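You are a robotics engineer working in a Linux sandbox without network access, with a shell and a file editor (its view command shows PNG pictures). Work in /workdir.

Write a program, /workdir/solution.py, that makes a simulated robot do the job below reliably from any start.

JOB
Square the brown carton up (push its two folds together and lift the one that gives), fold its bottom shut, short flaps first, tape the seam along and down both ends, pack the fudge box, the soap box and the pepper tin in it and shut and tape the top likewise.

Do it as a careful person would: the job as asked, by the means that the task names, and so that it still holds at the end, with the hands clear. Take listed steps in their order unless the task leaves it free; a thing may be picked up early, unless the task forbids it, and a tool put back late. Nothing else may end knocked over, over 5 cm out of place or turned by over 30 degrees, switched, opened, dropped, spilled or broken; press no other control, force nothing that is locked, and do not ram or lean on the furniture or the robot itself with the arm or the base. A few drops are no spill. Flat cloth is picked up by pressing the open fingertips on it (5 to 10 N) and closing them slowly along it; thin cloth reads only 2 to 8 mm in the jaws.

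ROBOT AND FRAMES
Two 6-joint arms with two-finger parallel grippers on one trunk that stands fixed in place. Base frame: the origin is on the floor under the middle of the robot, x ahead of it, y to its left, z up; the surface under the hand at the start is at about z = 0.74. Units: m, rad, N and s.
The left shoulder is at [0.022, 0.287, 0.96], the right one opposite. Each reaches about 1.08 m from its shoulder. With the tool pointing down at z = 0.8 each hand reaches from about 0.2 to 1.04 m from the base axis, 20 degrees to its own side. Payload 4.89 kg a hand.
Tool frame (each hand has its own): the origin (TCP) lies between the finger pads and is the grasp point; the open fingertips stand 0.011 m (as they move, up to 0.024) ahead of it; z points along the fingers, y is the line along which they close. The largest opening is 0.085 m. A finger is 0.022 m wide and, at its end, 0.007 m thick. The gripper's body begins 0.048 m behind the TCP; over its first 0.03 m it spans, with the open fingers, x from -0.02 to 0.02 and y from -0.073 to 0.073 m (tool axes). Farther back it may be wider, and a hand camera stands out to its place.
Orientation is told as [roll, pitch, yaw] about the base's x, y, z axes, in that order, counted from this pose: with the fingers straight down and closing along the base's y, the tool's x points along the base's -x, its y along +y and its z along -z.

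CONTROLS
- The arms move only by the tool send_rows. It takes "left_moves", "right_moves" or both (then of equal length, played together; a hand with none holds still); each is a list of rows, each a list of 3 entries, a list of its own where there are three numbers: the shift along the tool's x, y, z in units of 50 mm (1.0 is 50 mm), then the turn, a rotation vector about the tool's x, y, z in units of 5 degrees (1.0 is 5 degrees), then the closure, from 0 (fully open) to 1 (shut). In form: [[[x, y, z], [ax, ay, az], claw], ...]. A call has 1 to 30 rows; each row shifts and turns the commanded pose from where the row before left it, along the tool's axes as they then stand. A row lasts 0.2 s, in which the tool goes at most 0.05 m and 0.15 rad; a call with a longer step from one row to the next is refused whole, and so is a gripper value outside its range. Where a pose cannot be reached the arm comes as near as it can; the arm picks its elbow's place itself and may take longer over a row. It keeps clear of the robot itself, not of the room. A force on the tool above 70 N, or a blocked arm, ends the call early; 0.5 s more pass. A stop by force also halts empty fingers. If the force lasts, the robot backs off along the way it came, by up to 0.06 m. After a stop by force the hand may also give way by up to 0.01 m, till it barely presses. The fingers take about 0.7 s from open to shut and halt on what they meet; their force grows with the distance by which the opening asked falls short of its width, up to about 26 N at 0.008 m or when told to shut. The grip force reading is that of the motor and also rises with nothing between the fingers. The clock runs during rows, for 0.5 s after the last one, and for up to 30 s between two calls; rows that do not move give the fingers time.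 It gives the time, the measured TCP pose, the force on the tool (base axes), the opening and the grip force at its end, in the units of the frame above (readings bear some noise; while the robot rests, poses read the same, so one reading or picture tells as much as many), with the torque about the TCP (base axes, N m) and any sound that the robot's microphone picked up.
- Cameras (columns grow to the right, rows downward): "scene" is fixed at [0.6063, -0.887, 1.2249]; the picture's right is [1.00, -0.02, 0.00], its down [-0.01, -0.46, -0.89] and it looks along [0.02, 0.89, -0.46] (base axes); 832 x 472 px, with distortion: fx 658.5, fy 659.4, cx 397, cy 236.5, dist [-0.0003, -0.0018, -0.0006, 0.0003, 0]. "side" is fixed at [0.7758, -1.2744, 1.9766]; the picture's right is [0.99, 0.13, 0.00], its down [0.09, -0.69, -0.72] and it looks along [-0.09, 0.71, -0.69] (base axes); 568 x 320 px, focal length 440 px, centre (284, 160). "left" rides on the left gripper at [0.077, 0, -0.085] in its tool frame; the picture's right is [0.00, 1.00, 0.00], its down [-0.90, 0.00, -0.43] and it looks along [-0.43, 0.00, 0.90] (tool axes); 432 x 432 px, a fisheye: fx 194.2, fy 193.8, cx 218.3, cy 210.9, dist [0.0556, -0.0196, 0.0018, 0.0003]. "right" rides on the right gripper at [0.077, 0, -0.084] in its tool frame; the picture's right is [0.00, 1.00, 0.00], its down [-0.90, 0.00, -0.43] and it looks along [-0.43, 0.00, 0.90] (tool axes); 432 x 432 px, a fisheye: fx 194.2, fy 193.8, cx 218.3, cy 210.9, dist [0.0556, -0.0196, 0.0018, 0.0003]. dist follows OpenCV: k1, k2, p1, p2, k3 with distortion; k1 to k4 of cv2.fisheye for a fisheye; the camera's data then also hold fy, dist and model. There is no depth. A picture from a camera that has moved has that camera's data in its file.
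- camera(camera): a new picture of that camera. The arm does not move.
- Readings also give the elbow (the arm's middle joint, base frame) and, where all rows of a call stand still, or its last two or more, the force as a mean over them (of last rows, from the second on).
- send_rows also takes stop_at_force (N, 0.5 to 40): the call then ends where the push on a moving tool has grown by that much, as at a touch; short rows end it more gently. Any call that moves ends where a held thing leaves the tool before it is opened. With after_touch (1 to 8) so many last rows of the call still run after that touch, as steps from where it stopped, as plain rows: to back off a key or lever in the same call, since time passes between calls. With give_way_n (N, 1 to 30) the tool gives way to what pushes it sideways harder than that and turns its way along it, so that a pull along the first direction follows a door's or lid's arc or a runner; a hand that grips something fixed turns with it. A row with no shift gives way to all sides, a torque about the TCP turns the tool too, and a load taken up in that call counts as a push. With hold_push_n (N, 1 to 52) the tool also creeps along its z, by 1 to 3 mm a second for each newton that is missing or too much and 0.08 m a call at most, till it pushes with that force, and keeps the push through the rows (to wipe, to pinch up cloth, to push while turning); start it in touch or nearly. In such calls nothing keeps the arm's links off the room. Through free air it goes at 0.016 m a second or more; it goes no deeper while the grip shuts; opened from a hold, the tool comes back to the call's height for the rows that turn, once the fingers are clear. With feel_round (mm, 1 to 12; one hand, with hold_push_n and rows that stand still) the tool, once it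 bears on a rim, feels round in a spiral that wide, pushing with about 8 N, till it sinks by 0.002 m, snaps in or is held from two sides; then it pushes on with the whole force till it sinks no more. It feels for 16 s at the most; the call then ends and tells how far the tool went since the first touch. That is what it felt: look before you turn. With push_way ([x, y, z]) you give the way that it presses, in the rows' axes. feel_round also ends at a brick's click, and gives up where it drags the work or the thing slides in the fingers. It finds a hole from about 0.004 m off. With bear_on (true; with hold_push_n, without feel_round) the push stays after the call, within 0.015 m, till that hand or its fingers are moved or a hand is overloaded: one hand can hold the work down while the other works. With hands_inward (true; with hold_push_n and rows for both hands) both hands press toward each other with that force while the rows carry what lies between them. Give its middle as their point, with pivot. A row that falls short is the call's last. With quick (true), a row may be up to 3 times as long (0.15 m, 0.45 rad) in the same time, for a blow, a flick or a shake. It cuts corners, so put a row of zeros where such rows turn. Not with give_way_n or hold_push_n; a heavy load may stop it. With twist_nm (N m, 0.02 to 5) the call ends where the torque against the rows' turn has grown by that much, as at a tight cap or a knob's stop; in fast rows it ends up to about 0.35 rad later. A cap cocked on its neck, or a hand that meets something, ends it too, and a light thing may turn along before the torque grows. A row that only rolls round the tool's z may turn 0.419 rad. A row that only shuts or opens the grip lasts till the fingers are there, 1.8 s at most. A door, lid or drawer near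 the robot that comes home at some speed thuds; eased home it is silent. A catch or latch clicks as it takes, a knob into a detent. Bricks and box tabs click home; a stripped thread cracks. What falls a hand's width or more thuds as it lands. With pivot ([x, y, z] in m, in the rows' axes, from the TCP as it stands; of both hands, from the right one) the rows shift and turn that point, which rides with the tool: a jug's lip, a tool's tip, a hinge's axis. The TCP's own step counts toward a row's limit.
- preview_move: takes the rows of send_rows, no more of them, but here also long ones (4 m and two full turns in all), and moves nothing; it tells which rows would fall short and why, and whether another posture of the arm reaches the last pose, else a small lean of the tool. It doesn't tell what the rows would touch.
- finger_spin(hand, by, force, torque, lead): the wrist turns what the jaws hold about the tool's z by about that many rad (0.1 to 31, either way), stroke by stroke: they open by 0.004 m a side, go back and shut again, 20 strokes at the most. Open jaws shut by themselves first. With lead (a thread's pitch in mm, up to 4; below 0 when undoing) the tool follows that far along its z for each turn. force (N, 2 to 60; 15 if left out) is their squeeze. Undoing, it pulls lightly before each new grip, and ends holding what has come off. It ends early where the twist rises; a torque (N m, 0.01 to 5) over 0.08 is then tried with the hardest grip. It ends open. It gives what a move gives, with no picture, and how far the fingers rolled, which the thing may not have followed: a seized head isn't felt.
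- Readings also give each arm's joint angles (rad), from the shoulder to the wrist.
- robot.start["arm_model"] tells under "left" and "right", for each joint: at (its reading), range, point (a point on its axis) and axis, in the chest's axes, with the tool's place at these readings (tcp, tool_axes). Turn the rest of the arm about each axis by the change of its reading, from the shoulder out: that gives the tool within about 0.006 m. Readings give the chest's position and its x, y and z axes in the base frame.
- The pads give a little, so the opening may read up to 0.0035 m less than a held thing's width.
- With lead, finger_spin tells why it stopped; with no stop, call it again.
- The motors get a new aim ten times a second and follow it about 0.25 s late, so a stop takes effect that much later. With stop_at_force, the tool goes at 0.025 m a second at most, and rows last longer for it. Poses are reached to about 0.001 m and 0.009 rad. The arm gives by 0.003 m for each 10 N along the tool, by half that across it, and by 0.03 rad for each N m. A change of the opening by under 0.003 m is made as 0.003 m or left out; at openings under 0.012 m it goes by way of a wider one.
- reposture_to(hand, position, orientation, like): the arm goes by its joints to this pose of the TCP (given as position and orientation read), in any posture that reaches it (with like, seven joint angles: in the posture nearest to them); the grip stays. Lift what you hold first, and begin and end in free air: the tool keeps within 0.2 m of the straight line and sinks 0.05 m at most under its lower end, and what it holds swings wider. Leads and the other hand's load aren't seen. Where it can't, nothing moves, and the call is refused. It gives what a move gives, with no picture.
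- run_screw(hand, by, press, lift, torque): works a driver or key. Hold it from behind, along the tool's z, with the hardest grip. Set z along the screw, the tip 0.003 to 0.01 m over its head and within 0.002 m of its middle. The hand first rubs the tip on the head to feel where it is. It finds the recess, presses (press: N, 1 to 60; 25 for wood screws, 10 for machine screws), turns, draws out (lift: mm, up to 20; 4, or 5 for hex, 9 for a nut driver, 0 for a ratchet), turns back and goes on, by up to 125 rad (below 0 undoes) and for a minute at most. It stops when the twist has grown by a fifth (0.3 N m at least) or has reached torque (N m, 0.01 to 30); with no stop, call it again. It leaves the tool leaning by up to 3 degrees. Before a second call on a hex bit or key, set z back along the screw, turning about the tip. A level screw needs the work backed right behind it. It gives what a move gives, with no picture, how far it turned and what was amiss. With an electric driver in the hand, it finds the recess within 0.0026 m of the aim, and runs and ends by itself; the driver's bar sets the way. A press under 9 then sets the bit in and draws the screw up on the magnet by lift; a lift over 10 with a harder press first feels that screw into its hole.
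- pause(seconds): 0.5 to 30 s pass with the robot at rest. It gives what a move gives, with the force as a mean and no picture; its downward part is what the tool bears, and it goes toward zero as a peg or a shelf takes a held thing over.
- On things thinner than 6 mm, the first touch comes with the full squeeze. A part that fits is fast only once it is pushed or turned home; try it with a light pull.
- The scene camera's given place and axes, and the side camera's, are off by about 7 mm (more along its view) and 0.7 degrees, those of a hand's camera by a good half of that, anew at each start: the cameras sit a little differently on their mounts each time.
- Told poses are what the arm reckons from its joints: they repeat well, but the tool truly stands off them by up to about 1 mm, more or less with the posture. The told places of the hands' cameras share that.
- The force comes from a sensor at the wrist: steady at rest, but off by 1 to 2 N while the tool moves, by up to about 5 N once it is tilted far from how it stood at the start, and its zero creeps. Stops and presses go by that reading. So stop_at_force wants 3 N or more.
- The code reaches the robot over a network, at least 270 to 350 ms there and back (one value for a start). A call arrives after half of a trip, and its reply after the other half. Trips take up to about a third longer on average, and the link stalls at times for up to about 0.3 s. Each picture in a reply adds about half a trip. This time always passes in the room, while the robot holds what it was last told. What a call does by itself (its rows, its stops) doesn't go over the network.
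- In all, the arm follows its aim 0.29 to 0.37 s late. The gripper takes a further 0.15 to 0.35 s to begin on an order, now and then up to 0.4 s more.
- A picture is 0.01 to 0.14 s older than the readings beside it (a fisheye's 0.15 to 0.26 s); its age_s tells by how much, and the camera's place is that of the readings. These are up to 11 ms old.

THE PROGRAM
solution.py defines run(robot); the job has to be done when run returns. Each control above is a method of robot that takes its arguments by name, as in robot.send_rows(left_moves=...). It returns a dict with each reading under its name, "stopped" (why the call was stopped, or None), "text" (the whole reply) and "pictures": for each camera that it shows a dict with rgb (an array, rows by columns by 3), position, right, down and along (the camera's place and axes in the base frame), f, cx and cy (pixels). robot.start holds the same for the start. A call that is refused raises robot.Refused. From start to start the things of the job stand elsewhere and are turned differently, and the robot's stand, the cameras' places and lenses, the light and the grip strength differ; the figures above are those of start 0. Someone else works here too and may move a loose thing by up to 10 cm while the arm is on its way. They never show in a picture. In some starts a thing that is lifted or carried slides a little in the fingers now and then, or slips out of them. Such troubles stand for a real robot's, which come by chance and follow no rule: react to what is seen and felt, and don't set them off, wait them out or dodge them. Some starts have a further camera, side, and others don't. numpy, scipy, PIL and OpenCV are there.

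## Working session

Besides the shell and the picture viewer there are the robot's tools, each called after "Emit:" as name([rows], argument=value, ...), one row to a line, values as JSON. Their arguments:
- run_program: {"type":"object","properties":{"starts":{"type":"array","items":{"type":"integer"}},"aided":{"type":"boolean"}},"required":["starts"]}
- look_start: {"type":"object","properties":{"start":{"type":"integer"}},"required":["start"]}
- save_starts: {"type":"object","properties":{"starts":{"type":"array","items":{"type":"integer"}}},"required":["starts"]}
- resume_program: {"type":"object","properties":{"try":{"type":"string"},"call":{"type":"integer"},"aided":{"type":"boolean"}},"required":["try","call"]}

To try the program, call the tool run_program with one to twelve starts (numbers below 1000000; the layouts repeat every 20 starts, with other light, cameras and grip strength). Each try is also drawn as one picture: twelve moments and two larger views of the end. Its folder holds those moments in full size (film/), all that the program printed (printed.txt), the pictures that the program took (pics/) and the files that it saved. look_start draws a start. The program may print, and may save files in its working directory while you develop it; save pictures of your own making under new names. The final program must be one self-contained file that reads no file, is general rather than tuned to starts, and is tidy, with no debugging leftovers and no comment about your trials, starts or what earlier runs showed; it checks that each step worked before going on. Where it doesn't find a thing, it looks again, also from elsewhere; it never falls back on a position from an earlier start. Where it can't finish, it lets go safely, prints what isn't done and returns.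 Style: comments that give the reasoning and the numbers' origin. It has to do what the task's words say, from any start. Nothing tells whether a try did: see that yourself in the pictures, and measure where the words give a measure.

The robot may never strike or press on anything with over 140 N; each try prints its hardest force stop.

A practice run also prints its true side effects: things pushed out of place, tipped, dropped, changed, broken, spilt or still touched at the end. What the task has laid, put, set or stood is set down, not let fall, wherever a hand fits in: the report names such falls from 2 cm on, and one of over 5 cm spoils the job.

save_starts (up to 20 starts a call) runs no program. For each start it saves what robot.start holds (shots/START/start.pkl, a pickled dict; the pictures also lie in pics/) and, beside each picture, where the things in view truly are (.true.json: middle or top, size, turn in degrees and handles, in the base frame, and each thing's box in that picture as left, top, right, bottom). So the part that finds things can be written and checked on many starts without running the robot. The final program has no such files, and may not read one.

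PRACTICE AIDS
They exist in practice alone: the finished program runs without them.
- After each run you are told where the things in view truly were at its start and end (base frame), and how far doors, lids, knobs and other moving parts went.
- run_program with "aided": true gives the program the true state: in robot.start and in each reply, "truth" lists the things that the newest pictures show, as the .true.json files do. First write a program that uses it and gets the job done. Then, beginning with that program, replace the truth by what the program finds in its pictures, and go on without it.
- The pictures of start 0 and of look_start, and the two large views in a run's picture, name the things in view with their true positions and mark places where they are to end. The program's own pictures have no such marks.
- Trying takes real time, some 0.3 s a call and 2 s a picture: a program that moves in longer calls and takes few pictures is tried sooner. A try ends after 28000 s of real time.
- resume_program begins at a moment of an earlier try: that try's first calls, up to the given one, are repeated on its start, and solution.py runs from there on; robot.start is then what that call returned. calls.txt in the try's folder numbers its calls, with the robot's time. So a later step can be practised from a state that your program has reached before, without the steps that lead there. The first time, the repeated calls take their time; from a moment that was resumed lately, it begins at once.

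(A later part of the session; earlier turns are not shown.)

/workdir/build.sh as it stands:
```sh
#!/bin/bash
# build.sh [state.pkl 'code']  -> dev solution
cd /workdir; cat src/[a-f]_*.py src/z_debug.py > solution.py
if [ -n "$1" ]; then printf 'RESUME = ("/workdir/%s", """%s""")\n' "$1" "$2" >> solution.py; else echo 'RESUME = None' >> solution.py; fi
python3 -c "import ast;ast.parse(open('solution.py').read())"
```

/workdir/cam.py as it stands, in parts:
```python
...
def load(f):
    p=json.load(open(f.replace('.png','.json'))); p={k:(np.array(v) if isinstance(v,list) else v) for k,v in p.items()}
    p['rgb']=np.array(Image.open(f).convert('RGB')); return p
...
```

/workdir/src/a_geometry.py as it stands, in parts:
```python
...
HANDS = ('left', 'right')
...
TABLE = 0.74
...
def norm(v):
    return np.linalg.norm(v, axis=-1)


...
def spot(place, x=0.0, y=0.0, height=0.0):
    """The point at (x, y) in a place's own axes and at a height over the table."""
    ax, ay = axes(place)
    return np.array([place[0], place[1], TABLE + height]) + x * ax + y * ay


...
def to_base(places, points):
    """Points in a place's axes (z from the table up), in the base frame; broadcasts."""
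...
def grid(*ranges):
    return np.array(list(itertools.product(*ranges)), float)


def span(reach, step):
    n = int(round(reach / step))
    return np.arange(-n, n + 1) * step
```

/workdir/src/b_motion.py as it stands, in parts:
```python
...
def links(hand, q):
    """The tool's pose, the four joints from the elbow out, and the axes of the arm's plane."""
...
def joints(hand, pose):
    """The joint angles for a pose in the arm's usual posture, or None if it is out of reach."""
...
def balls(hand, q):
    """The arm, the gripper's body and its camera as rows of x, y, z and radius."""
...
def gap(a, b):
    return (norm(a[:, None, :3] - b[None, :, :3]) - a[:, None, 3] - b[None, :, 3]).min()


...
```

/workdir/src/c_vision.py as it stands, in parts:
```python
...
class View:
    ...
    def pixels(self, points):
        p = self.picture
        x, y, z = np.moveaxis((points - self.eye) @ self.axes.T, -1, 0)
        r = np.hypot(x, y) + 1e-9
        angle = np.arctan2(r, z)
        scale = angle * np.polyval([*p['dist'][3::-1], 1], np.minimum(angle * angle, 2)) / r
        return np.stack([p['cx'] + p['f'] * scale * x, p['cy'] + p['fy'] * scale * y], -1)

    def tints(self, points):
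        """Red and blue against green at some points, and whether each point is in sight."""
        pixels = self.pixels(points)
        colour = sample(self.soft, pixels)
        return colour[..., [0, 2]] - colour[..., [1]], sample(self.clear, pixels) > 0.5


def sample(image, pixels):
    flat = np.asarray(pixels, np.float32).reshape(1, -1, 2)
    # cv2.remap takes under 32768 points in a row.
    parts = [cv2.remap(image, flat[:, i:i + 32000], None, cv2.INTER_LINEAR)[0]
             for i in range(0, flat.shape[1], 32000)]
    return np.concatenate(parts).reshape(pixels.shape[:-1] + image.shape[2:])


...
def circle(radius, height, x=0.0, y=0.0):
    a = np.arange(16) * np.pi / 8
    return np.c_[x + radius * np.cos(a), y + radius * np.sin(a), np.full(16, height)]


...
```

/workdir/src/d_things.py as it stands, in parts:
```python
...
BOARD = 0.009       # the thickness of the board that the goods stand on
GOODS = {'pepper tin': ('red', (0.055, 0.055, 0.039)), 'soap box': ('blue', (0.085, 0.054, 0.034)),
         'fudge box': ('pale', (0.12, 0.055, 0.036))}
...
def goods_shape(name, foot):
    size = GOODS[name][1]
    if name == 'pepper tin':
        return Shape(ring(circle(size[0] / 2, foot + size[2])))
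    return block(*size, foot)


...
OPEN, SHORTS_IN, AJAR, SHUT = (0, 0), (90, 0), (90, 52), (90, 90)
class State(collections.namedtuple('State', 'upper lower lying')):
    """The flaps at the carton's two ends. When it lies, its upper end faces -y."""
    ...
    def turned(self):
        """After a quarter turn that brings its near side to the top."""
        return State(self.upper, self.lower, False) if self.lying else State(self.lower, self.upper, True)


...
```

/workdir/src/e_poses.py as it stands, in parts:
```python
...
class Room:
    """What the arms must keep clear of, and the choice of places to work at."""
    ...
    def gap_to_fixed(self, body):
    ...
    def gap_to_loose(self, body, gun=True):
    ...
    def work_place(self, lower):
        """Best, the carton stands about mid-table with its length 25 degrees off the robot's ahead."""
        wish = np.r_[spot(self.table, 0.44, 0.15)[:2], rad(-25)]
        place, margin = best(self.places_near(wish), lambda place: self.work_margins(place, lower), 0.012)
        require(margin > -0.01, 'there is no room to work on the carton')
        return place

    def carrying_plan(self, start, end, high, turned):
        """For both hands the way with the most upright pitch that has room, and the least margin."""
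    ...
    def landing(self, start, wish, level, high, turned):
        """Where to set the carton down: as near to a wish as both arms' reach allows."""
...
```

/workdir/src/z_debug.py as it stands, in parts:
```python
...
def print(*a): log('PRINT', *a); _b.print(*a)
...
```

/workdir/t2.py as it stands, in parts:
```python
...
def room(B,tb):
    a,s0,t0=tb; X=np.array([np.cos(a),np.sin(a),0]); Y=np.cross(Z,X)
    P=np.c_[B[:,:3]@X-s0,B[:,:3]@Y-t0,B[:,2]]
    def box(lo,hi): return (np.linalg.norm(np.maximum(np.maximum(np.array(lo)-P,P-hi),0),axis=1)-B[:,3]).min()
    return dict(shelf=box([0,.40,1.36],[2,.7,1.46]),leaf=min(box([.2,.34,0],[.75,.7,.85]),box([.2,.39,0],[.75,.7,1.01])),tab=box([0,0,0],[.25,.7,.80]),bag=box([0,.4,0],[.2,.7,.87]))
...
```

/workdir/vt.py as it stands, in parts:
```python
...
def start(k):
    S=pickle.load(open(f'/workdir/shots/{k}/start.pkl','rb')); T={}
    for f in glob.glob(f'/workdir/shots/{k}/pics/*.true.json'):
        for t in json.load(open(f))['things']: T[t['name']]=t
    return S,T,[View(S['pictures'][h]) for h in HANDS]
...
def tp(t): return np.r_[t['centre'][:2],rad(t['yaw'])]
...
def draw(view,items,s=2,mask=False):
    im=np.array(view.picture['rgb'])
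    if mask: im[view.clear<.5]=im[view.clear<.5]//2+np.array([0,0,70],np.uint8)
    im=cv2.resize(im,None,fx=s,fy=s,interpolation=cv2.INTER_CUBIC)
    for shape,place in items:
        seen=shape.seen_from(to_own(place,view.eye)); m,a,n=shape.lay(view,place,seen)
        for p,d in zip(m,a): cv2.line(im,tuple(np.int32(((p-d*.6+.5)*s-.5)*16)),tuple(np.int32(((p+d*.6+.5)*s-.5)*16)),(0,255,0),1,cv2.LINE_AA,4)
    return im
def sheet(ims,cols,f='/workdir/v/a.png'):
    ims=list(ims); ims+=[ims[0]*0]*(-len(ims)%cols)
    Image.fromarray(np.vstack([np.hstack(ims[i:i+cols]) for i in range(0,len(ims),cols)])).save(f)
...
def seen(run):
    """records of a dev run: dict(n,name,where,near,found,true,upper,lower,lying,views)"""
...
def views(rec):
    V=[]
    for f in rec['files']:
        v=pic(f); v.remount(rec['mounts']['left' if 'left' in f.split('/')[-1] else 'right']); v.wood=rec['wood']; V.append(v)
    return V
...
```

```bash
cd /workdir && for s in 0 6 8; do echo == $s; grep -v "roll " runs/025_start$s/log.txt | sed -n '/>> tape/,$p' | cut -c1-170 | head -48; done
```

```text
== 0
 240 102 >> tape
 246 105 find_carton<tape carton 0.47/57 moved [-0 0 0.8] err [-2 1 0.3] Bbf53 fbf52 rbf93
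 260 112 >> take_gun
 268 115 spy_gun<take_gun<tape gun 0.67/58 True  moved [2 -2 0.4] err [0 -2 0.8]
 275 119 take_gun<tape gun 0.63/48 True  moved [-2 -1 1.0] err [-2 -3 1.8]
 285 125 tape carton 0.37/15 (old)
 285 125 PRINT tape, try 1: the flaps are not shut under the hand
 285 126   ! free_hands ['stopped in row 4 (left hand): the held thing left the tool; the commanded pose is now the measured one']
 292 128 >> put_gun_back
 295 131 check_gun<put_gun_back<free_hands slip 0.62/46 [ 1.9 -3.5 -1.3] true dz dx [ 3. -2. -0.]
 300 134 check_gun<put_gun_back<free_hands slip 0.65/46 [ 1.6 -3.6 -1.4] true dz dx [ 3. -2. -1.]
 302 136   ! put_gun_back<free_hands ['touch']
 317 140 >> tape
 320 143 find_carton<tape carton 0.47/57 moved [-1 1 0.3] err [0 1 0.3] Bbf53 fbf53 rbf92
 332 150 >> take_gun
 340 153 spy_gun<take_gun<tape gun 0.62/58 True  moved [-1 -1 0.5] err [-3 -1 0.3]
 347 157 take_gun<tape gun 0.60/46 True  moved [0 -0 -0.2] err [-3 -1 0.1]
 357 163 tape carton 0.33/15 (old)
 357 163 PRINT tape, try 2: the flaps are not shut under the hand
 359 165   ! free_hands ['stopped in row 3 (left hand): the held thing left the tool; the commanded pose is now the measured one']
 362 166 >> put_gun_back
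 366 169 check_gun<put_gun_back<free_hands slip 0.66/46 [ 3.7 -1.9  0.8] true dz dx [ 3.  1. -1.]
 370 172 check_gun<put_gun_back<free_hands slip 0.65/46 [ 3.  -1.6  0.4] true dz dx [ 3.  1. -1.]
 373 174   ! put_gun_back<free_hands ['touch']
 387 178 >> tape
 390 181 find_carton<tape carton 0.48/51 moved [5 6 -0.3] err [1 2 -0.3] Bbf53 fbf53 rbf92
 403 188 >> take_gun
 410 191 spy_gun<take_gun<tape gun 0.62/58 True  moved [-1 -1 0.9] err [-3 -1 0.7]
 417 195 take_gun<tape gun 0.60/46 True  moved [0 -0 -0.4] err [-3 -1 0.3]
 428 201 tape carton 0.37/15 (old)
 428 201 PRINT tape, try 3: the flaps are not shut under the hand
 430 203   ! free_hands ['stopped in row 3 (left hand): the held thing left the tool; the commanded pose is now the measured one']
 434 204 >> put_gun_back
 437 207 check_gun<put_gun_back<free_hands slip 0.63/46 [ 2.2 -1.9  0.3] true dz dx [ 2.  1. -0.]
 441 210 check_gun<put_gun_back<free_hands slip 0.67/46 [ 2.6 -2.2  0.2] true dz dx [ 2.  0. -0.]
 444 212   ! put_gun_back<free_hands ['touch']
 458 216 FAILED Trouble('the flaps are not shut under the hand') 
== 6
 275 121 >> tape
 281 124 find_carton<tape carton 0.39/52 moved [-1 0 0.9] err [-1 1 -0.0] Bbf53 Btf2 fbf52
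 286 127 find_carton<tape carton 0.55/86 moved [-2 -0 -0.4] err [-2 0 -1.3] Bbf53 Btf2 fbf52
 290 130 find_carton<tape carton 0.35/51 moved [1 0 1.5] err [-1 1 0.1] Bbf53 Btf2 fbf52
 294 133 find_carton<tape carton 0.52/83 moved [0 -4 1.2] err [-2 -3 -0.2] Bbf53 Btf2 fbf52
 301 136 find_carton<tape carton 0.37/52 moved [1 4 0.0] err [-1 1 -0.1] Bbf53 Btf2 fbf52
 306 139 find_carton<tape carton 0.52/88 moved [0 5 -2.2] err [-1 2 -2.4] Bbf53 Btf2 fbf52
 313 142 find_carton<tape carton 0.34/51 moved [1 -1 2.3] err [-1 0 -0.1] Bbf53 Btf2 fbf52
 317 145 find_carton<tape carton 0.56/86 moved [-1 -1 1.0] err [-2 0 -1.4] Bbf53 Btf2 fbf52
 324 148 find_carton<tape carton 0.35/52 moved [1 0 1.2] err [-1 1 -0.1] Bbf53 Btf2 fbf52
 328 151 find_carton<tape carton 0.57/86 moved [-0 0 -0.1] err [-2 0 -1.4] Bbf53 Btf2 fbf52
 328 151 PRINT tape, try 1: the carton is not found
 338 154 >> tape
 342 157 find_carton<tape carton 0.36/54 moved [-1 -0 0.7] err [-1 0 -0.2] Bbf53 Btf2 fbf52
 346 160 find_carton<tape carton 0.56/86 moved [-2 -0 -0.3] err [-2 1 -1.2] Bbf53 Btf2 fbf52
 350 163 find_carton<tape carton 0.34/52 moved [1 0 1.2] err [-1 1 -0.1] Bbf53 Btf2 fbf52
 354 166 find_carton<tape carton 0.52/86 moved [-0 0 -0.4] err [-2 1 -1.6] Bbf53 Btf2 fbf52
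 361 169 find_carton<tape carton 0.35/52 moved [1 -0 1.5] err [-1 0 -0.1] Bbf53 Btf2 fbf52
 366 172 find_carton<tape carton 0.52/86 moved [0 0 -0.5] err [-2 1 -2.2] Bbf53 Btf2 fbf52
 373 175 find_carton<tape carton 0.34/51 moved [-1 0 0.9] err [-2 1 -1.3] Bbf53 Btf2 fbf52
 377 178 find_carton<tape carton 0.51/86 moved [0 0 -0.2] err [-1 2 -2.3] Bbf53 Btf2 fbf52
 384 181 find_carton<tape carton 0.35/50 moved [2 -3 -0.6] err [1 -2 -3.0] Bbf53 Btf2 fbf52
 388 184 find_carton<tape carton 0.55/86 moved [-0 -1 1.1] err [-2 0 -1.3] Bbf53 Btf2 fbf52
 388 184 PRINT tape, try 2: the carton is not found
 397 187 >> tape
 400 190 find_carton<tape carton 0.36/54 moved [-1 -0 0.7] err [-1 1 -0.2] Bbf53 Btf2 fbf52
 404 193 find_carton<tape carton 0.55/86 moved [-2 -0 -0.4] err [-2 0 -1.3] Bbf53 Btf2 fbf52
 409 196 find_carton<tape carton 0.33/52 moved [1 0 1.2] err [-1 1 -0.1] Bbf53 Btf2 fbf52
 413 199 find_carton<tape carton 0.51/83 moved [1 -3 1.1] err [-1 -3 -0.2] Bbf53 Btf2 fbf52
 420 202 find_carton<tape carton 0.33/52 moved [2 3 0.8] err [0 -0 0.6] Bbf53 Btf2 fbf52
 425 205 find_carton<tape carton 0.57/83 moved [-1 4 -0.9] err [-2 1 -1.1] Bbf53 Btf2 fbf52
 432 208 find_carton<tape carton 0.32/52 moved [1 -0 1.0] err [-1 1 -0.0] Bbf53 Btf2 fbf52
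 436 211 find_carton<tape carton 0.54/86 moved [0 0 -0.4] err [-2 1 -1.5] Bbf53 Btf2 fbf52
 443 214 find_carton<tape carton 0.33/51 moved [-0 1 0.3] err [-2 2 -1.2] Bbf53 Btf2 fbf52
 447 217 find_carton<tape carton 0.51/86 moved [1 1 -0.9] err [-1 2 -2.4] Bbf53 Btf2 fbf52
 447 217 PRINT tape, try 3: the carton is not found
 456 220 FAILED Trouble('the carton is not found') 
== 8
 231 103 >> tape
 237 106 find_carton<tape carton 0.52/57 moved [1 1 0.4] err [1 1 0.1] Bbf52 fbf52 rbf94
 250 113 >> take_gun
 258 116 spy_gun<take_gun<tape gun 0.68/54 True  moved [4 -4 -0.1] err [2 -2 0.3]
 264 120 take_gun<tape gun 0.67/48 True  moved [-3 -1 0.7] err [-1 -3 1.0]
 275 126 tape carton 0.37/17 (old)
 275 126 PRINT tape, try 1: the flaps are not shut under the hand
 277 128   ! free_hands ['stopped in row 3 (left hand): the held thing left the tool; the commanded pose is now the measured one']
 280 129 >> put_gun_back
 283 132 check_gun<put_gun_back<free_hands slip 0.67/46 [ 3.6 -3.9  1.4] true dz dx [-0. -1.  0.]
 288 135 check_gun<put_gun_back<free_hands slip 0.67/46 [ 3.3 -3.7  1.3] true dz dx [ 1. -1. -1.]
 290 137   ! put_gun_back<free_hands ['touch']
 304 141 >> tape
 308 144 find_carton<tape carton 0.49/54 moved [-6 13 0.3] err [-2 1 -0.5] Bbf53 fbf53 rbf94
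 321 152 >> take_gun
 328 155 spy_gun<take_gun<tape gun 0.68/54 True  moved [2 -2 0.3] err [2 -2 0.5]
 335 159 take_gun<tape gun 0.66/48 True  moved [-2 -2 0.9] err [-0 -3 1.4]
 344 165 tape carton 0.51/18 (old)
 359 170 check_gun<tape slip 0.73/42 [-1.6 -0.9 -0.7] true dz dx [ 0. -2. -1.]
 363 173 check_gun<land<lay_tape<tape slip 0.70/42 [-2.6 -0.8 -0.8] true dz dx [-0. -1. -1.]
 381 184 check_gun<land<lay_tape<tape slip 0.58/42 [-3.9 -0.4 -1.1] true dz dx [-0. -0. -1.]
 440 212 check_gun<land<lay_tape<tape slip 0.62/42 [ 3.2 -2.   1. ] true dz dx [ 0. -1. -0.]
 455 222   ! move_roller<roll<lay_tape<tape ['heard: snap']
 470 227 >> put_gun_back
 482 231 check_gun<put_gun_back<return_gun<tape slip 0.63/46 [ 3.2 -2.6  0.3] true dz dx [ 1. -1. -0.]
 486 234 check_gun<put_gun_back<return_gun<tape slip 0.68/46 [ 3.1 -3.   0.3] true dz dx [ 1. -1. -0.]
 489 236   ! put_gun_back<return_gun<tape ['touch']
 500 242 spy_gun<return_gun<tape gun 0.67/54 True  moved [2 -2 0.0] err [1 -1 -0.7]
 511 247 tape carton 0.65/94 moved [3 3 1.3] err [0 -0 -0.2] Btf2 lbf92 rbf94
 511 247 taped [1. 1. 1.]
 511 247 >> turn_over
 511 247 >> move_carton
 520 251 find_carton<carry<move_carton<turn_over carton 0.44/29 moved [1 -1 2.3] err [1 -1 2.1] Btf2 lbf92 rbf94
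 529 256   ! carry<move_carton<turn_over ['stopped in row 5 (right hand): the held thing left the tool; the commanded pose is now the measured one']
 531 256 PRINT turn over, try 1: what the hand held has left it
 531 257   ! release_carton<free_hands ['touch']
 544 261 >> turn_over
 544 261 >> move_carton
 555 265 find_carton<carry<move_carton<turn_over carton 0.38/32 moved [1 -2 -0.3] err [1 -0 1.2] rbf94
 561 269 find_carton<carry<move_carton<turn_over carton 0.64/82 moved [1 -1 -1.8] err [1 0 -0.4] rbf94
 567 273 find_carton<carry<move_carton<turn_over carton 0.45/32 moved [1 -1 1.8] err [2 -1 1.4] rbf94
 581 280   ! release_carton<carry<move_carton<turn_ov ['touch']
 592 286 expect<move_carton<turn_over carton 0.66/91 moved [2 1 -1.0] err [0 -0 -0.7] rbf94
 592 286 expect<move_carton<turn_over carton 0.66/91 moved [2 1 -1.0] err [0 -0 -0.7] rbf94
 598 290 find_carton<carry<turn_over carton 0.46/39 moved [2 -1 -0.1] err [3 -1 -0.7] rbf94
 618 297   ! release_carton<carry<turn_over ['touch']
 630 303 expect<turn_over carton 0.51/93 (old)
 630 303 expect<turn_over carton 0.65/97 moved [-3 2 0.4] err [-2 0 -0.3] rbf93
```

```bash
cd /workdir && grep -v "roll " runs/025_start8/log.txt | sed -n '/>> pack/,$p' | cut -c1-150 | head -24; cat vt.py; grep -n "76\|force" runs/025_start6/log.txt | head; grep -n -i "force\|stop" runs/025_start6/calls.txt | grep -v stop_at_force | head
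```

```text
 671 321 >> pack fudge box
 679 325 pick<pack fudge box [0.8  0.59] True 0.009 moved [-0 -0 -0.5] err [-0 -1 -0.2]
 688 329 pick<pack fudge box [0.6  0.42] True 0.009 moved [-1 -0 0.8] err [-1 -1 0.6]
 701 336 find_carton<pack carton 0.60/126 moved [-1 -1 0.1] err [-0 -1 -0.2] 
 701 336 check_goods<pack slip 0.67/33 [ 1.8  2.5 -0.8] true dz dx [3. 3. 0.]
 714 339   ! set_down<pack ['touch']
 722 344 find_carton<pack carton 0.60/119 moved [-1 0 0.1] err [-1 -1 -0.0] 
 722 344 pack fudge box [0.83 0.83] True 0.004 moved [1 -1 -0.4] err [-0 1 -0.0]
 722 344 >> pack soap box
 731 348 pick<pack soap box [0.74 0.58] True 0.009 moved [-1 0 -0.0] err [-1 -0 -0.2]
 738 352 pick<pack soap box [0.4  0.59] True 0 moved [-15 3 -0.5] err [-16 2 -0.7]
 738 352 PRINT pack, try 1: the soap box is not between the fingers
 747 355 >> pack soap box
 752 359 pick<pack soap box [0.73 0.6 ] True 0.009 moved [15 -2 0.4] err [-1 0 -0.3]
 756 362 pick<pack soap box [0.73 0.67] True 0.009 moved [-0 -0 0.4] err [-1 -0 0.1]
 763 366 pick<pack soap box [0.44 0.57] True 0 moved [-14 2 -0.3] err [-16 2 -0.2]
 763 366 PRINT pack, try 2: the soap box is not between the fingers
 772 369 >> pack soap box
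 777 373 pick<pack soap box [0.73 0.63] True 0.009 moved [15 -2 0.1] err [-1 0 -0.1]
 784 377 pick<pack soap box [0.49 0.57] True 0 moved [-14 2 -0.3] err [-15 2 -0.4]
 784 377 PRINT pack, try 3: the soap box is not between the fingers
 793 380 >> pack soap box
 798 384 pick<pack soap box [0.71 0.54] True 0.009 moved [15 -2 0.3] err [-1 0 -0.1]
 805 388 pick<pack soap box [0.5  0.59] True 0 moved [-15 2 -0.5] err [-16 2 -0.6]
# offline helpers for vision tests
import pickle,json,glob,time,sys,numpy as np,cv2
from PIL import Image
G={}
for f in sorted(glob.glob('/workdir/src/[a-e]_*.py')): exec(compile(open(f).read(),f,'exec'),globals())
np.set_printoptions(precision=3,suppress=True,linewidth=200)
def start(k):
    S=pickle.load(open(f'/workdir/shots/{k}/start.pkl','rb')); T={}
    for f in glob.glob(f'/workdir/shots/{k}/pics/*.true.json'):
        for t in json.load(open(f))['things']: T[t['name']]=t
    return S,T,[View(S['pictures'][h]) for h in HANDS]
def pic(f):
    p=json.load(open(f.replace('.png','.json'))); p['rgb']=np.array(Image.open(f).convert('RGB')); return View(p)
def tp(t): return np.r_[t['centre'][:2],rad(t['yaw'])]
def err(p,t,period=2*np.pi): return np.r_[(p-t)[:2]*1e3,deg(wrap(p[2]-t[2],period))].round(1)
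def draw(view,items,s=2,mask=False):
    im=np.array(view.picture['rgb'])
    if mask: im[view.clear<.5]=im[view.clear<.5]//2+np.array([0,0,70],np.uint8)
    im=cv2.resize(im,None,fx=s,fy=s,interpolation=cv2.INTER_CUBIC)
    for shape,place in items:
        seen=shape.seen_from(to_own(place,view.eye)); m,a,n=shape.lay(view,place,seen)
        for p,d in zip(m,a): cv2.line(im,tuple(np.int32(((p-d*.6+.5)*s-.5)*16)),tuple(np.int32(((p+d*.6+.5)*s-.5)*16)),(0,255,0),1,cv2.LINE_AA,4)
    return im
def sheet(ims,cols,f='/workdir/v/a.png'):
    ims=list(ims); ims+=[ims[0]*0]*(-len(ims)%cols)
    Image.fromarray(np.vstack([np.hstack(ims[i:i+cols]) for i in range(0,len(ims),cols)])).save(f)
def flatview(v,p,z,xr,yr,res,xs=(),ys=()):
    X,Y=np.meshgrid(np.arange(xr[0],xr[1],res),np.arange(yr[1],yr[0],-res))
    P=to_base(p,np.stack([X,Y,X*0+z],-1)); im=sample(np.array(v.picture['rgb']),v.pixels(P)).copy()
    for x in xs: im[::5,int((x-xr[0])/res)]=(0,255,255)
    for y in ys: im[int((yr[1]-y)/res),::5]=(0,255,255)
    return im
def layout(k):
    l=pickle.load(open('/workdir/v/layouts.pkl','rb'))[k]; r=Room(l['table'],l['free']); r.gun=l['gun']; r.goods={n:l[n] for n in GOODS}
    r.board=np.r_[l['soap box'][:2],l['fudge box'][2]]; return r,l
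def seen(run):
    """records of a dev run: dict(n,name,where,near,found,true,upper,lower,lying,views)"""
    run=glob.glob('/workdir/runs/'+run+'*')[0]; R=pickle.load(open(run+'/seen.pkl','rb'))
    calls=[l.split() for l in open(run+'/calls.txt')]; cams=[int(c[0]) for c in calls if c[3]=='camera']
    pics=[f for f in sorted(glob.glob(run+'/pics/*.png')) if not f.split('/')[-1].startswith('000_')]
    cams=cams[len(cams)-len(pics):]; out=[]
    for n,name,where,near,found,true,upper,lower,lying,mounts,wood,*extra in R:
        fs=[]; k=n
        while k in cams: fs.insert(0,pics[cams.index(k)]); k-=1
        out.append(dict(n=n,name=name,where=where,near=near,found=found,true=true,upper=upper,lower=lower,lying=lying,files=fs,extra=extra and extra[0],state=State(upper,lower,lying),mounts=mounts,wood=wood))
    return out
def views(rec):
    V=[]
    for f in rec['files']:
        v=pic(f); v.remount(rec['mounts']['left' if 'left' in f.split('/')[-1] else 'right']); v.wood=rec['wood']; V.append(v)
    return V
_S=pickle.load(open('/workdir/shots/13/start.pkl','rb'))
def pose_of(v):
    """tool pose from a hand picture's told camera"""
    h='left'; a=_S['pictures'][h]; R0=np.diag([-1.,1,-1]); M=np.array([a[k] for k in('right','down','along')])@R0; off=R0.T@(np.array(a['position'])-_S[h+'_position'])
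    Rr=np.array([v.picture[k] for k in ('right','down','along')]).T@M
    return np.array(v.picture['position'])-Rr@off,Rr
13: 146 67   ! carry<turn_over ['stopped in row 3 (right hand): the force on the tool passed its limit at 76 N (the readings are from after the stop); the commande']
15: 168 76 expect<turn_over carton 0.34/112 (old)
16: 168 76 expect<turn_over carton 0.62/159 moved [21 11 -4.5] err [-0 1 0.0] 
17: 168 76 >> move_carton
```

```bash
cd /workdir && sed -n 1,26p runs/025_start6/log.txt | cut -c1-200; sed -n 60,72p runs/025_start6/calls.txt | cut -c1-220; ls runs/025_start6/ runs/025_start6/film | head -50; cat mont.py
```

```text
   0 0 >> survey
  21 15 mount [0.9 1.  7.4 0.  2.3 4. ] (126, 140)
  21 15 mount [ 3.1 -0.8 -1.4  6.1  1.8  0.2] (180, 206)
  21 15   survey [1 -1 -0.5] [-4 1 -0.1] [0 -0 88.5] [-1 3 -0.0] [-2 0 -0.7] [0.61 0.6  0.67] depth 0.44
  21 15 >> square_up
  31 19 slide_flat<square_up flat 0.45/151 True  moved [1 1 0.0] err [2 -0 -0.5]
  52 33 slide_flat<square_up flat 0.45/155 True  moved [4 1 0.6] err [2 1 0.3]
  56 37 square_up flat 0.52/82 True  moved [2 -0 -0.0] err [3 0 0.3]
  65 41   ! square_up ['touch']
 112 57 skew 0 0.60 moved [-2 0 0.6] err [-0 0 0.5] 
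 112 57 >> turn_over
 122 61 find_carton<carry<turn_over carton 0.54/33 moved [1 1 -0.5] err [0 2 0.1] 
 146 67   ! carry<turn_over ['stopped in row 3 (right hand): the force on the tool passed its limit at 76 N (the readings are from after the stop); the commande']
 147 68   ! release_carton<free_hands<turn_over ['touch']
 168 76 expect<turn_over carton 0.34/112 (old)
 168 76 expect<turn_over carton 0.62/159 moved [21 11 -4.5] err [-0 1 0.0] 
 168 76 >> move_carton
 174 80 find_carton<carry<move_carton<make_room carton 0.49/62 moved [2 0 1.7] err [1 1 1.7] 
 190 87   ! release_carton<carry<move_carton<make_ro ['touch']
 202 93 expect<move_carton<make_room carton 0.63/145 moved [-1 -0 -1.7] err [-0 0 -0.3] 
 202 93 expect<move_carton<make_room carton 0.63/145 moved [-1 -0 -1.7] err [-0 0 -0.3] 
 202 93 >> fold_short_flaps
 209 97 find_carton<fold_short_flaps carton 0.57/64 moved [2 1 -0.1] err [2 1 -0.4] 
 241 107 expect<fold_short_flaps carton 0.54/148 (old)
 241 107 expect<fold_short_flaps carton 0.63/156 moved [-0 -1 -0.8] err [-1 1 -1.1] 
 241 107 >> fold_long_flaps
60 122.9 s camera
61 123.4 s camera
62 130.9 s send_rows
63 132.3 s pause
64 135.1 s send_rows
65 138.1 s send_rows
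66 145.8 s send_rows
67 147.2 s send_rows
68 151.7 s send_rows
69 153.9 s send_rows
70 155.6 s send_rows
71 158.4 s send_rows
72 162.9 s send_rows
runs/025_start6/:
calls.txt
film
film.png
log.txt
pics
printed.txt
seen.pkl
solution.py
state_0.pkl
state_107.pkl
state_121.pkl
state_15.pkl
state_153.pkl
state_154.pkl
state_186.pkl
state_187.pkl
state_219.pkl
state_57.pkl
state_71.pkl
state_76.pkl
state_93.pkl

runs/025_start6/film:
00_0s.png
01_29s.png
02_47s.png
03_69s.png
04_99s.png
05_131s.png
06_154s.png
07_192s.png
08_246s.png
09_317s.png
10_373s.png
11_456s.png
import sys
from PIL import Image, ImageDraw
def mont(files,out,cols,size=None,crop=None):
    ims=[Image.open(f).convert('RGB') for f in files]
    if crop: ims=[i.crop(crop) for i in ims]
    if size: ims=[i.resize((size,int(size*i.height/i.width)),Image.LANCZOS) for i in ims]
    w=max(i.width for i in ims);h=max(i.height for i in ims)
    W=Image.new('RGB',(w*cols,h*((len(ims)+cols-1)//cols)))
    for k,i in enumerate(ims):
        ImageDraw.Draw(i).text((3,3),'/'.join(files[k].split('/')[-3::2]),fill=(255,255,0))
        W.paste(i,(k%cols*w,k//cols*h))
    W.save(out)
if __name__=='__main__':
    # mont.py cols size [crop] files
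    a=sys.argv[1:]; cols=int(a[0]); size=int(a[1]); a=a[2:]; crop=None
    if ',' in a[0]: crop=tuple(map(int,a[0].split(','))); a=a[1:]
    mont(a,'v/a.png',cols,size,crop)
```

View /workdir/runs/025_start6/film.png

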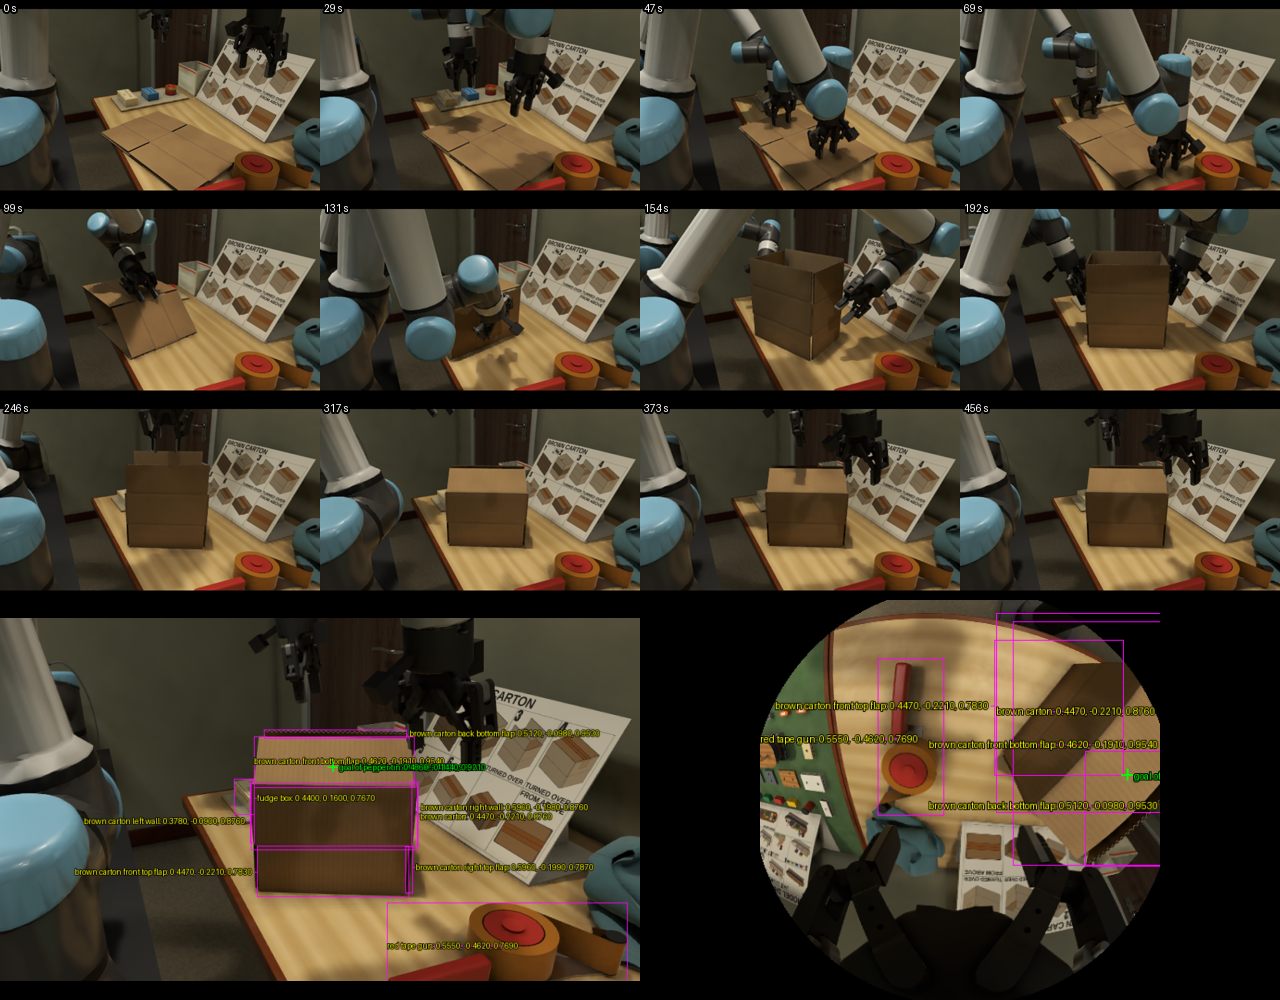

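```bash
cd /workdir && cat > t10.py <<'E'
from vt import *
st=pickle.load(open('runs/025_start6/state_57.pkl','rb')); room=Room(None); room.__dict__=st['room']
R=seen('025_start6'); r=[r for r in R if r['n']==61][0]; c=r['found']; print('carton',c, 'gun',room.gun,'table',room.table,room.depth)
before=State(OPEN,OPEN,True); after=before.turned(); high=np.hypot(before.level,after.level)+0.018
wish=room.work_place(OPEN); place,m=room.landing((c,before.level),wish,after.level,high,90); print(wish,place,m)
ways,l=room.carrying_plan((c,before.level),(place,after.level),high,90)
for k in range(15):
    q={h:joints(h,ways[h][k]) for h in HANDS}; b=balls('right',q['right'])
    print(k,ways['right'][k][0],q['right'].round(2),'fixed %.3f loose %.3f arms %.3f'%(room.gap_to_fixed(b),room.gap_to_loose(b),gap(b,balls('left',q['left']))),'lowest %.3f'%((b[:,2]-b[:,3]).min()-TABLE), links('right',q['right'])[1][1:])
E
python3 t10.py | cut -c1-230; ./build.sh runs/025_start6/state_57.pkl 'self.robot.camera(camera="scene")'
```

```text
carton [ 0.432 -0.099 -1.354] gun [ 0.551 -0.461 -0.054] table [ 0.309  0.29  -1.565] 0.43500000000000016
[ 0.482 -0.149 -0.436] [ 0.442 -0.149 -0.262] 0.007935294716035693
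0 [ 0.462 -0.266  0.837] [-0.34  0.23  2.72  3.27  0.93 -2.14] fixed 0.092 loose 0.106 arms 0.318 lowest 0.092 (array([ 0.222, -0.477,  0.989]), array([ 0.267, -0.351,  0.989]), array([ 0.356, -0.382,  1.021]))
1 [ 0.455 -0.232  0.837] [-0.22  0.27  2.72  3.39  0.97 -2.01] fixed 0.092 loose 0.128 arms 0.262 lowest 0.092 (array([ 0.229, -0.458,  0.982]), array([ 0.259, -0.328,  0.982]), array([ 0.348, -0.348,  1.021]))
2 [ 0.455 -0.232  0.929] [-0.22 -0.17  2.64  2.86  0.97 -2.01] fixed 0.086 loose 0.187 arms 0.262 lowest 0.160 (array([ 0.229, -0.458,  1.074]), array([ 0.259, -0.328,  1.074]), array([ 0.348, -0.348,  1.113]))
3 [ 0.457 -0.237  0.93 ] [-0.19 -0.18  2.51  2.57  1.05 -2.  ] fixed 0.087 loose 0.185 arms 0.262 lowest 0.160 (array([ 0.264, -0.459,  1.109]), array([ 0.289, -0.328,  1.109]), array([ 0.384, -0.346,  1.133]))
4 [ 0.46  -0.242  0.93 ] [-0.16 -0.14  2.38  2.33  1.12 -1.98] fixed 0.090 loose 0.181 arms 0.262 lowest 0.160 (array([ 0.303, -0.459,  1.138]), array([ 0.325, -0.327,  1.138]), array([ 0.423, -0.343,  1.147]))
5 [ 0.463 -0.247  0.931] [-0.14 -0.08  2.26  2.12  1.18 -1.95] fixed 0.097 loose 0.176 arms 0.262 lowest 0.160 (array([ 0.346, -0.459,  1.16 ]), array([ 0.364, -0.326,  1.16 ]), array([ 0.463, -0.34 ,  1.154]))
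6 [ 0.466 -0.252  0.931] [-0.12  0.01  2.13  1.92  1.24 -1.92] fixed 0.100 loose 0.170 arms 0.262 lowest 0.160 (array([ 0.392, -0.459,  1.175]), array([ 0.407, -0.325,  1.175]), array([ 0.504, -0.337,  1.154]))
7 [ 0.469 -0.258  0.93 ] [-0.1   0.1   2.    1.74  1.29 -1.89] fixed 0.100 loose 0.163 arms 0.262 lowest 0.160 (array([ 0.439, -0.458,  1.183]), array([ 0.452, -0.324,  1.183]), array([ 0.545, -0.334,  1.147]))
8 [ 0.472 -0.263  0.93 ] [-0.09  0.2   1.88  1.56  1.33 -1.85] fixed 0.100 loose 0.155 arms 0.262 lowest 0.160 (array([ 0.486, -0.457,  1.183]), array([ 0.497, -0.323,  1.183]), array([ 0.584, -0.331,  1.133]))
9 [ 0.474 -0.268  0.929] [-0.08  0.31  1.76  1.39  1.36 -1.82] fixed 0.100 loose 0.147 arms 0.262 lowest 0.160 (array([ 0.532, -0.456,  1.176]), array([ 0.542, -0.323,  1.176]), array([ 0.619, -0.329,  1.113]))
10 [ 0.477 -0.273  0.928] [-0.07  0.42  1.65  1.23  1.4  -1.78] fixed 0.100 loose 0.137 arms 0.262 lowest 0.160 (array([ 0.575, -0.457,  1.161]), array([ 0.585, -0.323,  1.161]), array([ 0.651, -0.328,  1.086]))
11 [ 0.479 -0.278  0.926] [-0.07  0.52  1.55  1.07  1.42 -1.73] fixed 0.090 loose 0.126 arms 0.262 lowest 0.156 (array([ 0.615, -0.457,  1.139]), array([ 0.624, -0.324,  1.139]), array([ 0.678, -0.327,  1.055]))
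12 [ 0.574 -0.175  0.926] [ 0.37  0.84  1.01  0.9   1.97 -2.1 ] fixed 0.066 loose 0.240 arms 0.129 lowest 0.156 (array([ 0.704, -0.167,  1.137]), array([ 0.655, -0.042,  1.137]), array([ 0.709, -0.021,  1.055]))
13 [ 0.574 -0.175  0.894] [ 0.37  0.86  1.05  0.96  1.97 -2.1 ] fixed 0.053 loose 0.220 arms 0.144 lowest 0.124 (array([ 0.704, -0.167,  1.104]), array([ 0.655, -0.042,  1.104]), array([ 0.709, -0.021,  1.023]))
14 [ 0.608 -0.185  0.882] [ 0.35  0.94  0.94  0.93  1.99 -2.11] fixed 0.018 loose 0.223 arms 0.129 lowest 0.112 (array([ 0.734, -0.176,  1.092]), array([ 0.688, -0.05 ,  1.092]), array([ 0.743, -0.03 ,  1.011]))
```

```bash
cd /workdir && cat > t10.py <<'E'
from vt import *
ims=[]
for run,ns in (('025_start13',(251,254)),('025_start8',(329,348,352,344))):
    for r in seen(run):
        if r['n'] in ns and r['name'] in GOODS:
            v=views(r)[0]; ims.append(draw(v,[(goods_shape(r['name'],r['extra']),r['found'])],1))
            t=r['true']; h=GOODS[r['name']][1][2]
            tint,_=v.tints(to_base(t,np.vstack([circle(x,BOARD+h)[::2] for x in (.01,.021)]))); print(run,r['n'],r['name'],np.median(tint-v.wood,0), v.wood)
sheet(ims,3)
E
python3 t10.py
```

```text
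025_start13 251 fudge box [-0.139  0.21 ] [ 0.191 -0.374]
025_start13 254 fudge box [-0.101  0.102] [ 0.191 -0.374]
025_start8 329 fudge box [-0.128  0.117] [ 0.197 -0.37 ]
025_start8 344 fudge box [-0.12   0.122] [ 0.197 -0.37 ]
025_start8 348 soap box [-0.466  0.544] [ 0.197 -0.37 ]
025_start8 352 soap box [-0.585  0.558] [ 0.197 -0.37 ]
```

View /workdir/v/a.png

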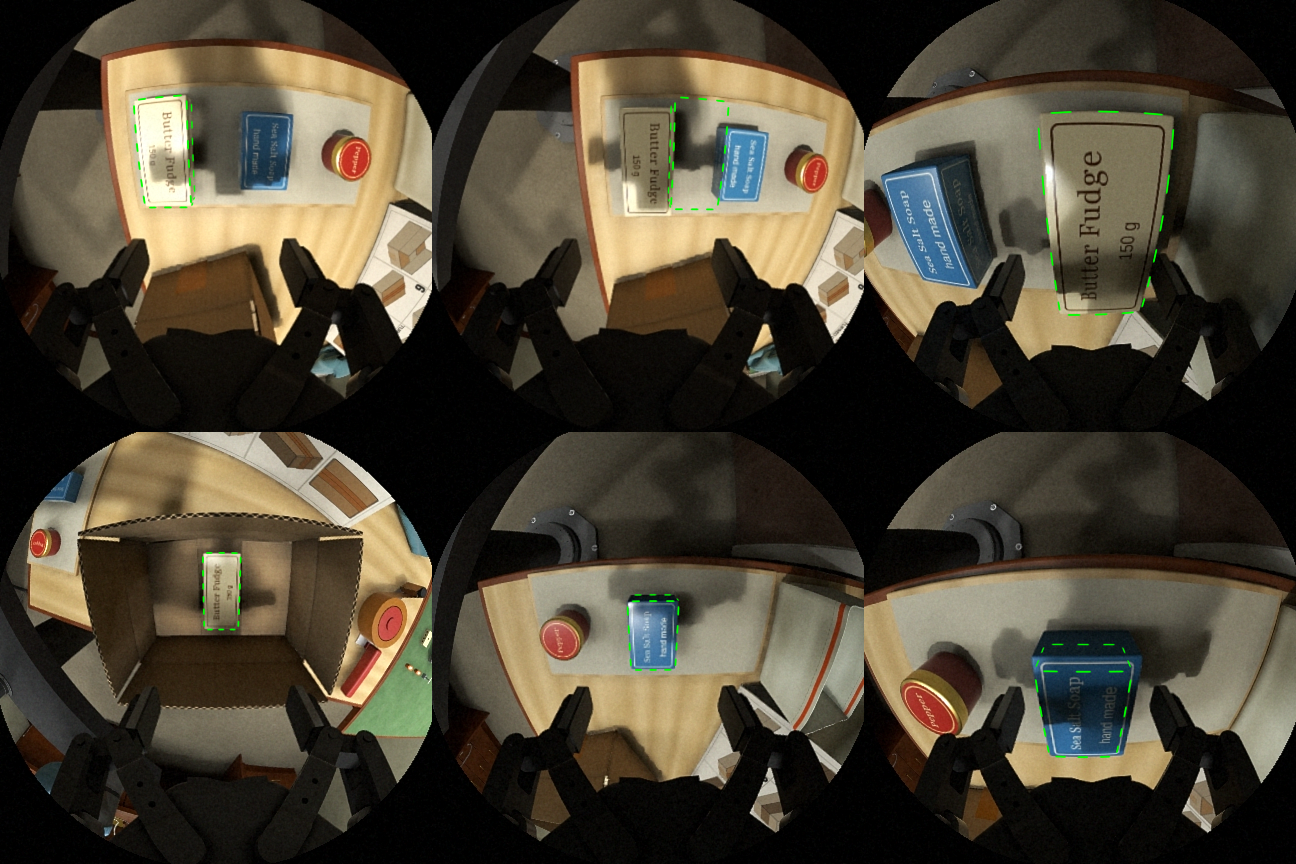

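```bash
cd /workdir && ls runs | tr '\n' ' ' | cut -c1-1500; ls shots | tr '\n' ' '; cat > t11.py <<'E'
from vt import *
def busy(v):
    g=v.sharp.mean(-1); return cv2.GaussianBlur(np.abs(g-cv2.GaussianBlur(g,(0,0),2)),(0,0),2)
P=grid(span(.03,.01),span(.008,.008),[0])
for k in range(20):
    S,T,V=start(k); v=V[0]
    if 'fudge box' not in T: continue
    f=tp(T['fudge box']); s=tp(T['soap box']); mid=(f+s)/2; mid[2]=f[2]; B=busy(v)
    out=[]
    for p,h in ((f,.045),(mid,.009),(s,.043)):
        px=v.pixels(to_base(p,P+h*Z)); out+=[np.median(sample(B,px))]
    print(k,np.round(out,3),'clear %.1f'%sample(v.clear,v.pixels(to_base(f,P+.045*Z))).mean(),'dist %.2f'%norm(v.eye-spot(f)))
E
python3 t11.py
```

```text
002_start13 003_start6 004_start13 005_start13 006_start13 007_start13 008_start13 009_start13 010_start13 011_start13 012_start13 013_start13 014_start13 015_start13 016_start13 017_start13 018_start13 019_start13 020_start0 020_start15 020_start19 020_start2 020_start3 020_start6 021_start0 022_start0 022_start13 023_start0 023_start13 024_start0 024_start13 024_start6 024_start8 025_start0 025_start13 025_start6 025_start8 
0 1 10 11 12 13 14 15 16 17 18 19 2 3 4 5 6 7 8 9 0 [0.029 0.008 0.032] clear 1.0 dist 0.41
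1 [0.017 0.007 0.008] clear 1.0 dist 0.41
2 [0.03  0.006 0.025] clear 1.0 dist 0.42
3 [0.021 0.008 0.02 ] clear 1.0 dist 0.43
4 [0.028 0.008 0.005] clear 1.0 dist 0.38
5 [0.016 0.009 0.03 ] clear 1.0 dist 0.46
6 [0.026 0.006 0.017] clear 1.0 dist 0.37
7 [0.031 0.01  0.041] clear 1.0 dist 0.43
8 [0.041 0.013 0.056] clear 1.0 dist 0.37
9 [0.038 0.009 0.038] clear 1.0 dist 0.41
10 [0.26  0.038 0.005] clear 0.0 dist 0.47
11 [0.015 0.008 0.024] clear 1.0 dist 0.48
12 [0.041 0.022 0.026] clear 0.0 dist 0.51
13 [0.027 0.008 0.02 ] clear 1.0 dist 0.43
14 [0.026 0.009 0.036] clear 1.0 dist 0.43
15 [0.016 0.006 0.002] clear 1.0 dist 0.44
16 [0.022 0.007 0.023] clear 1.0 dist 0.44
17 [0.005 0.017 0.022] clear 1.0 dist 0.50
18 [0.04  0.031 0.033] clear 1.0 dist 0.50
19 [0.023 0.006 0.015] clear 1.0 dist 0.45
```

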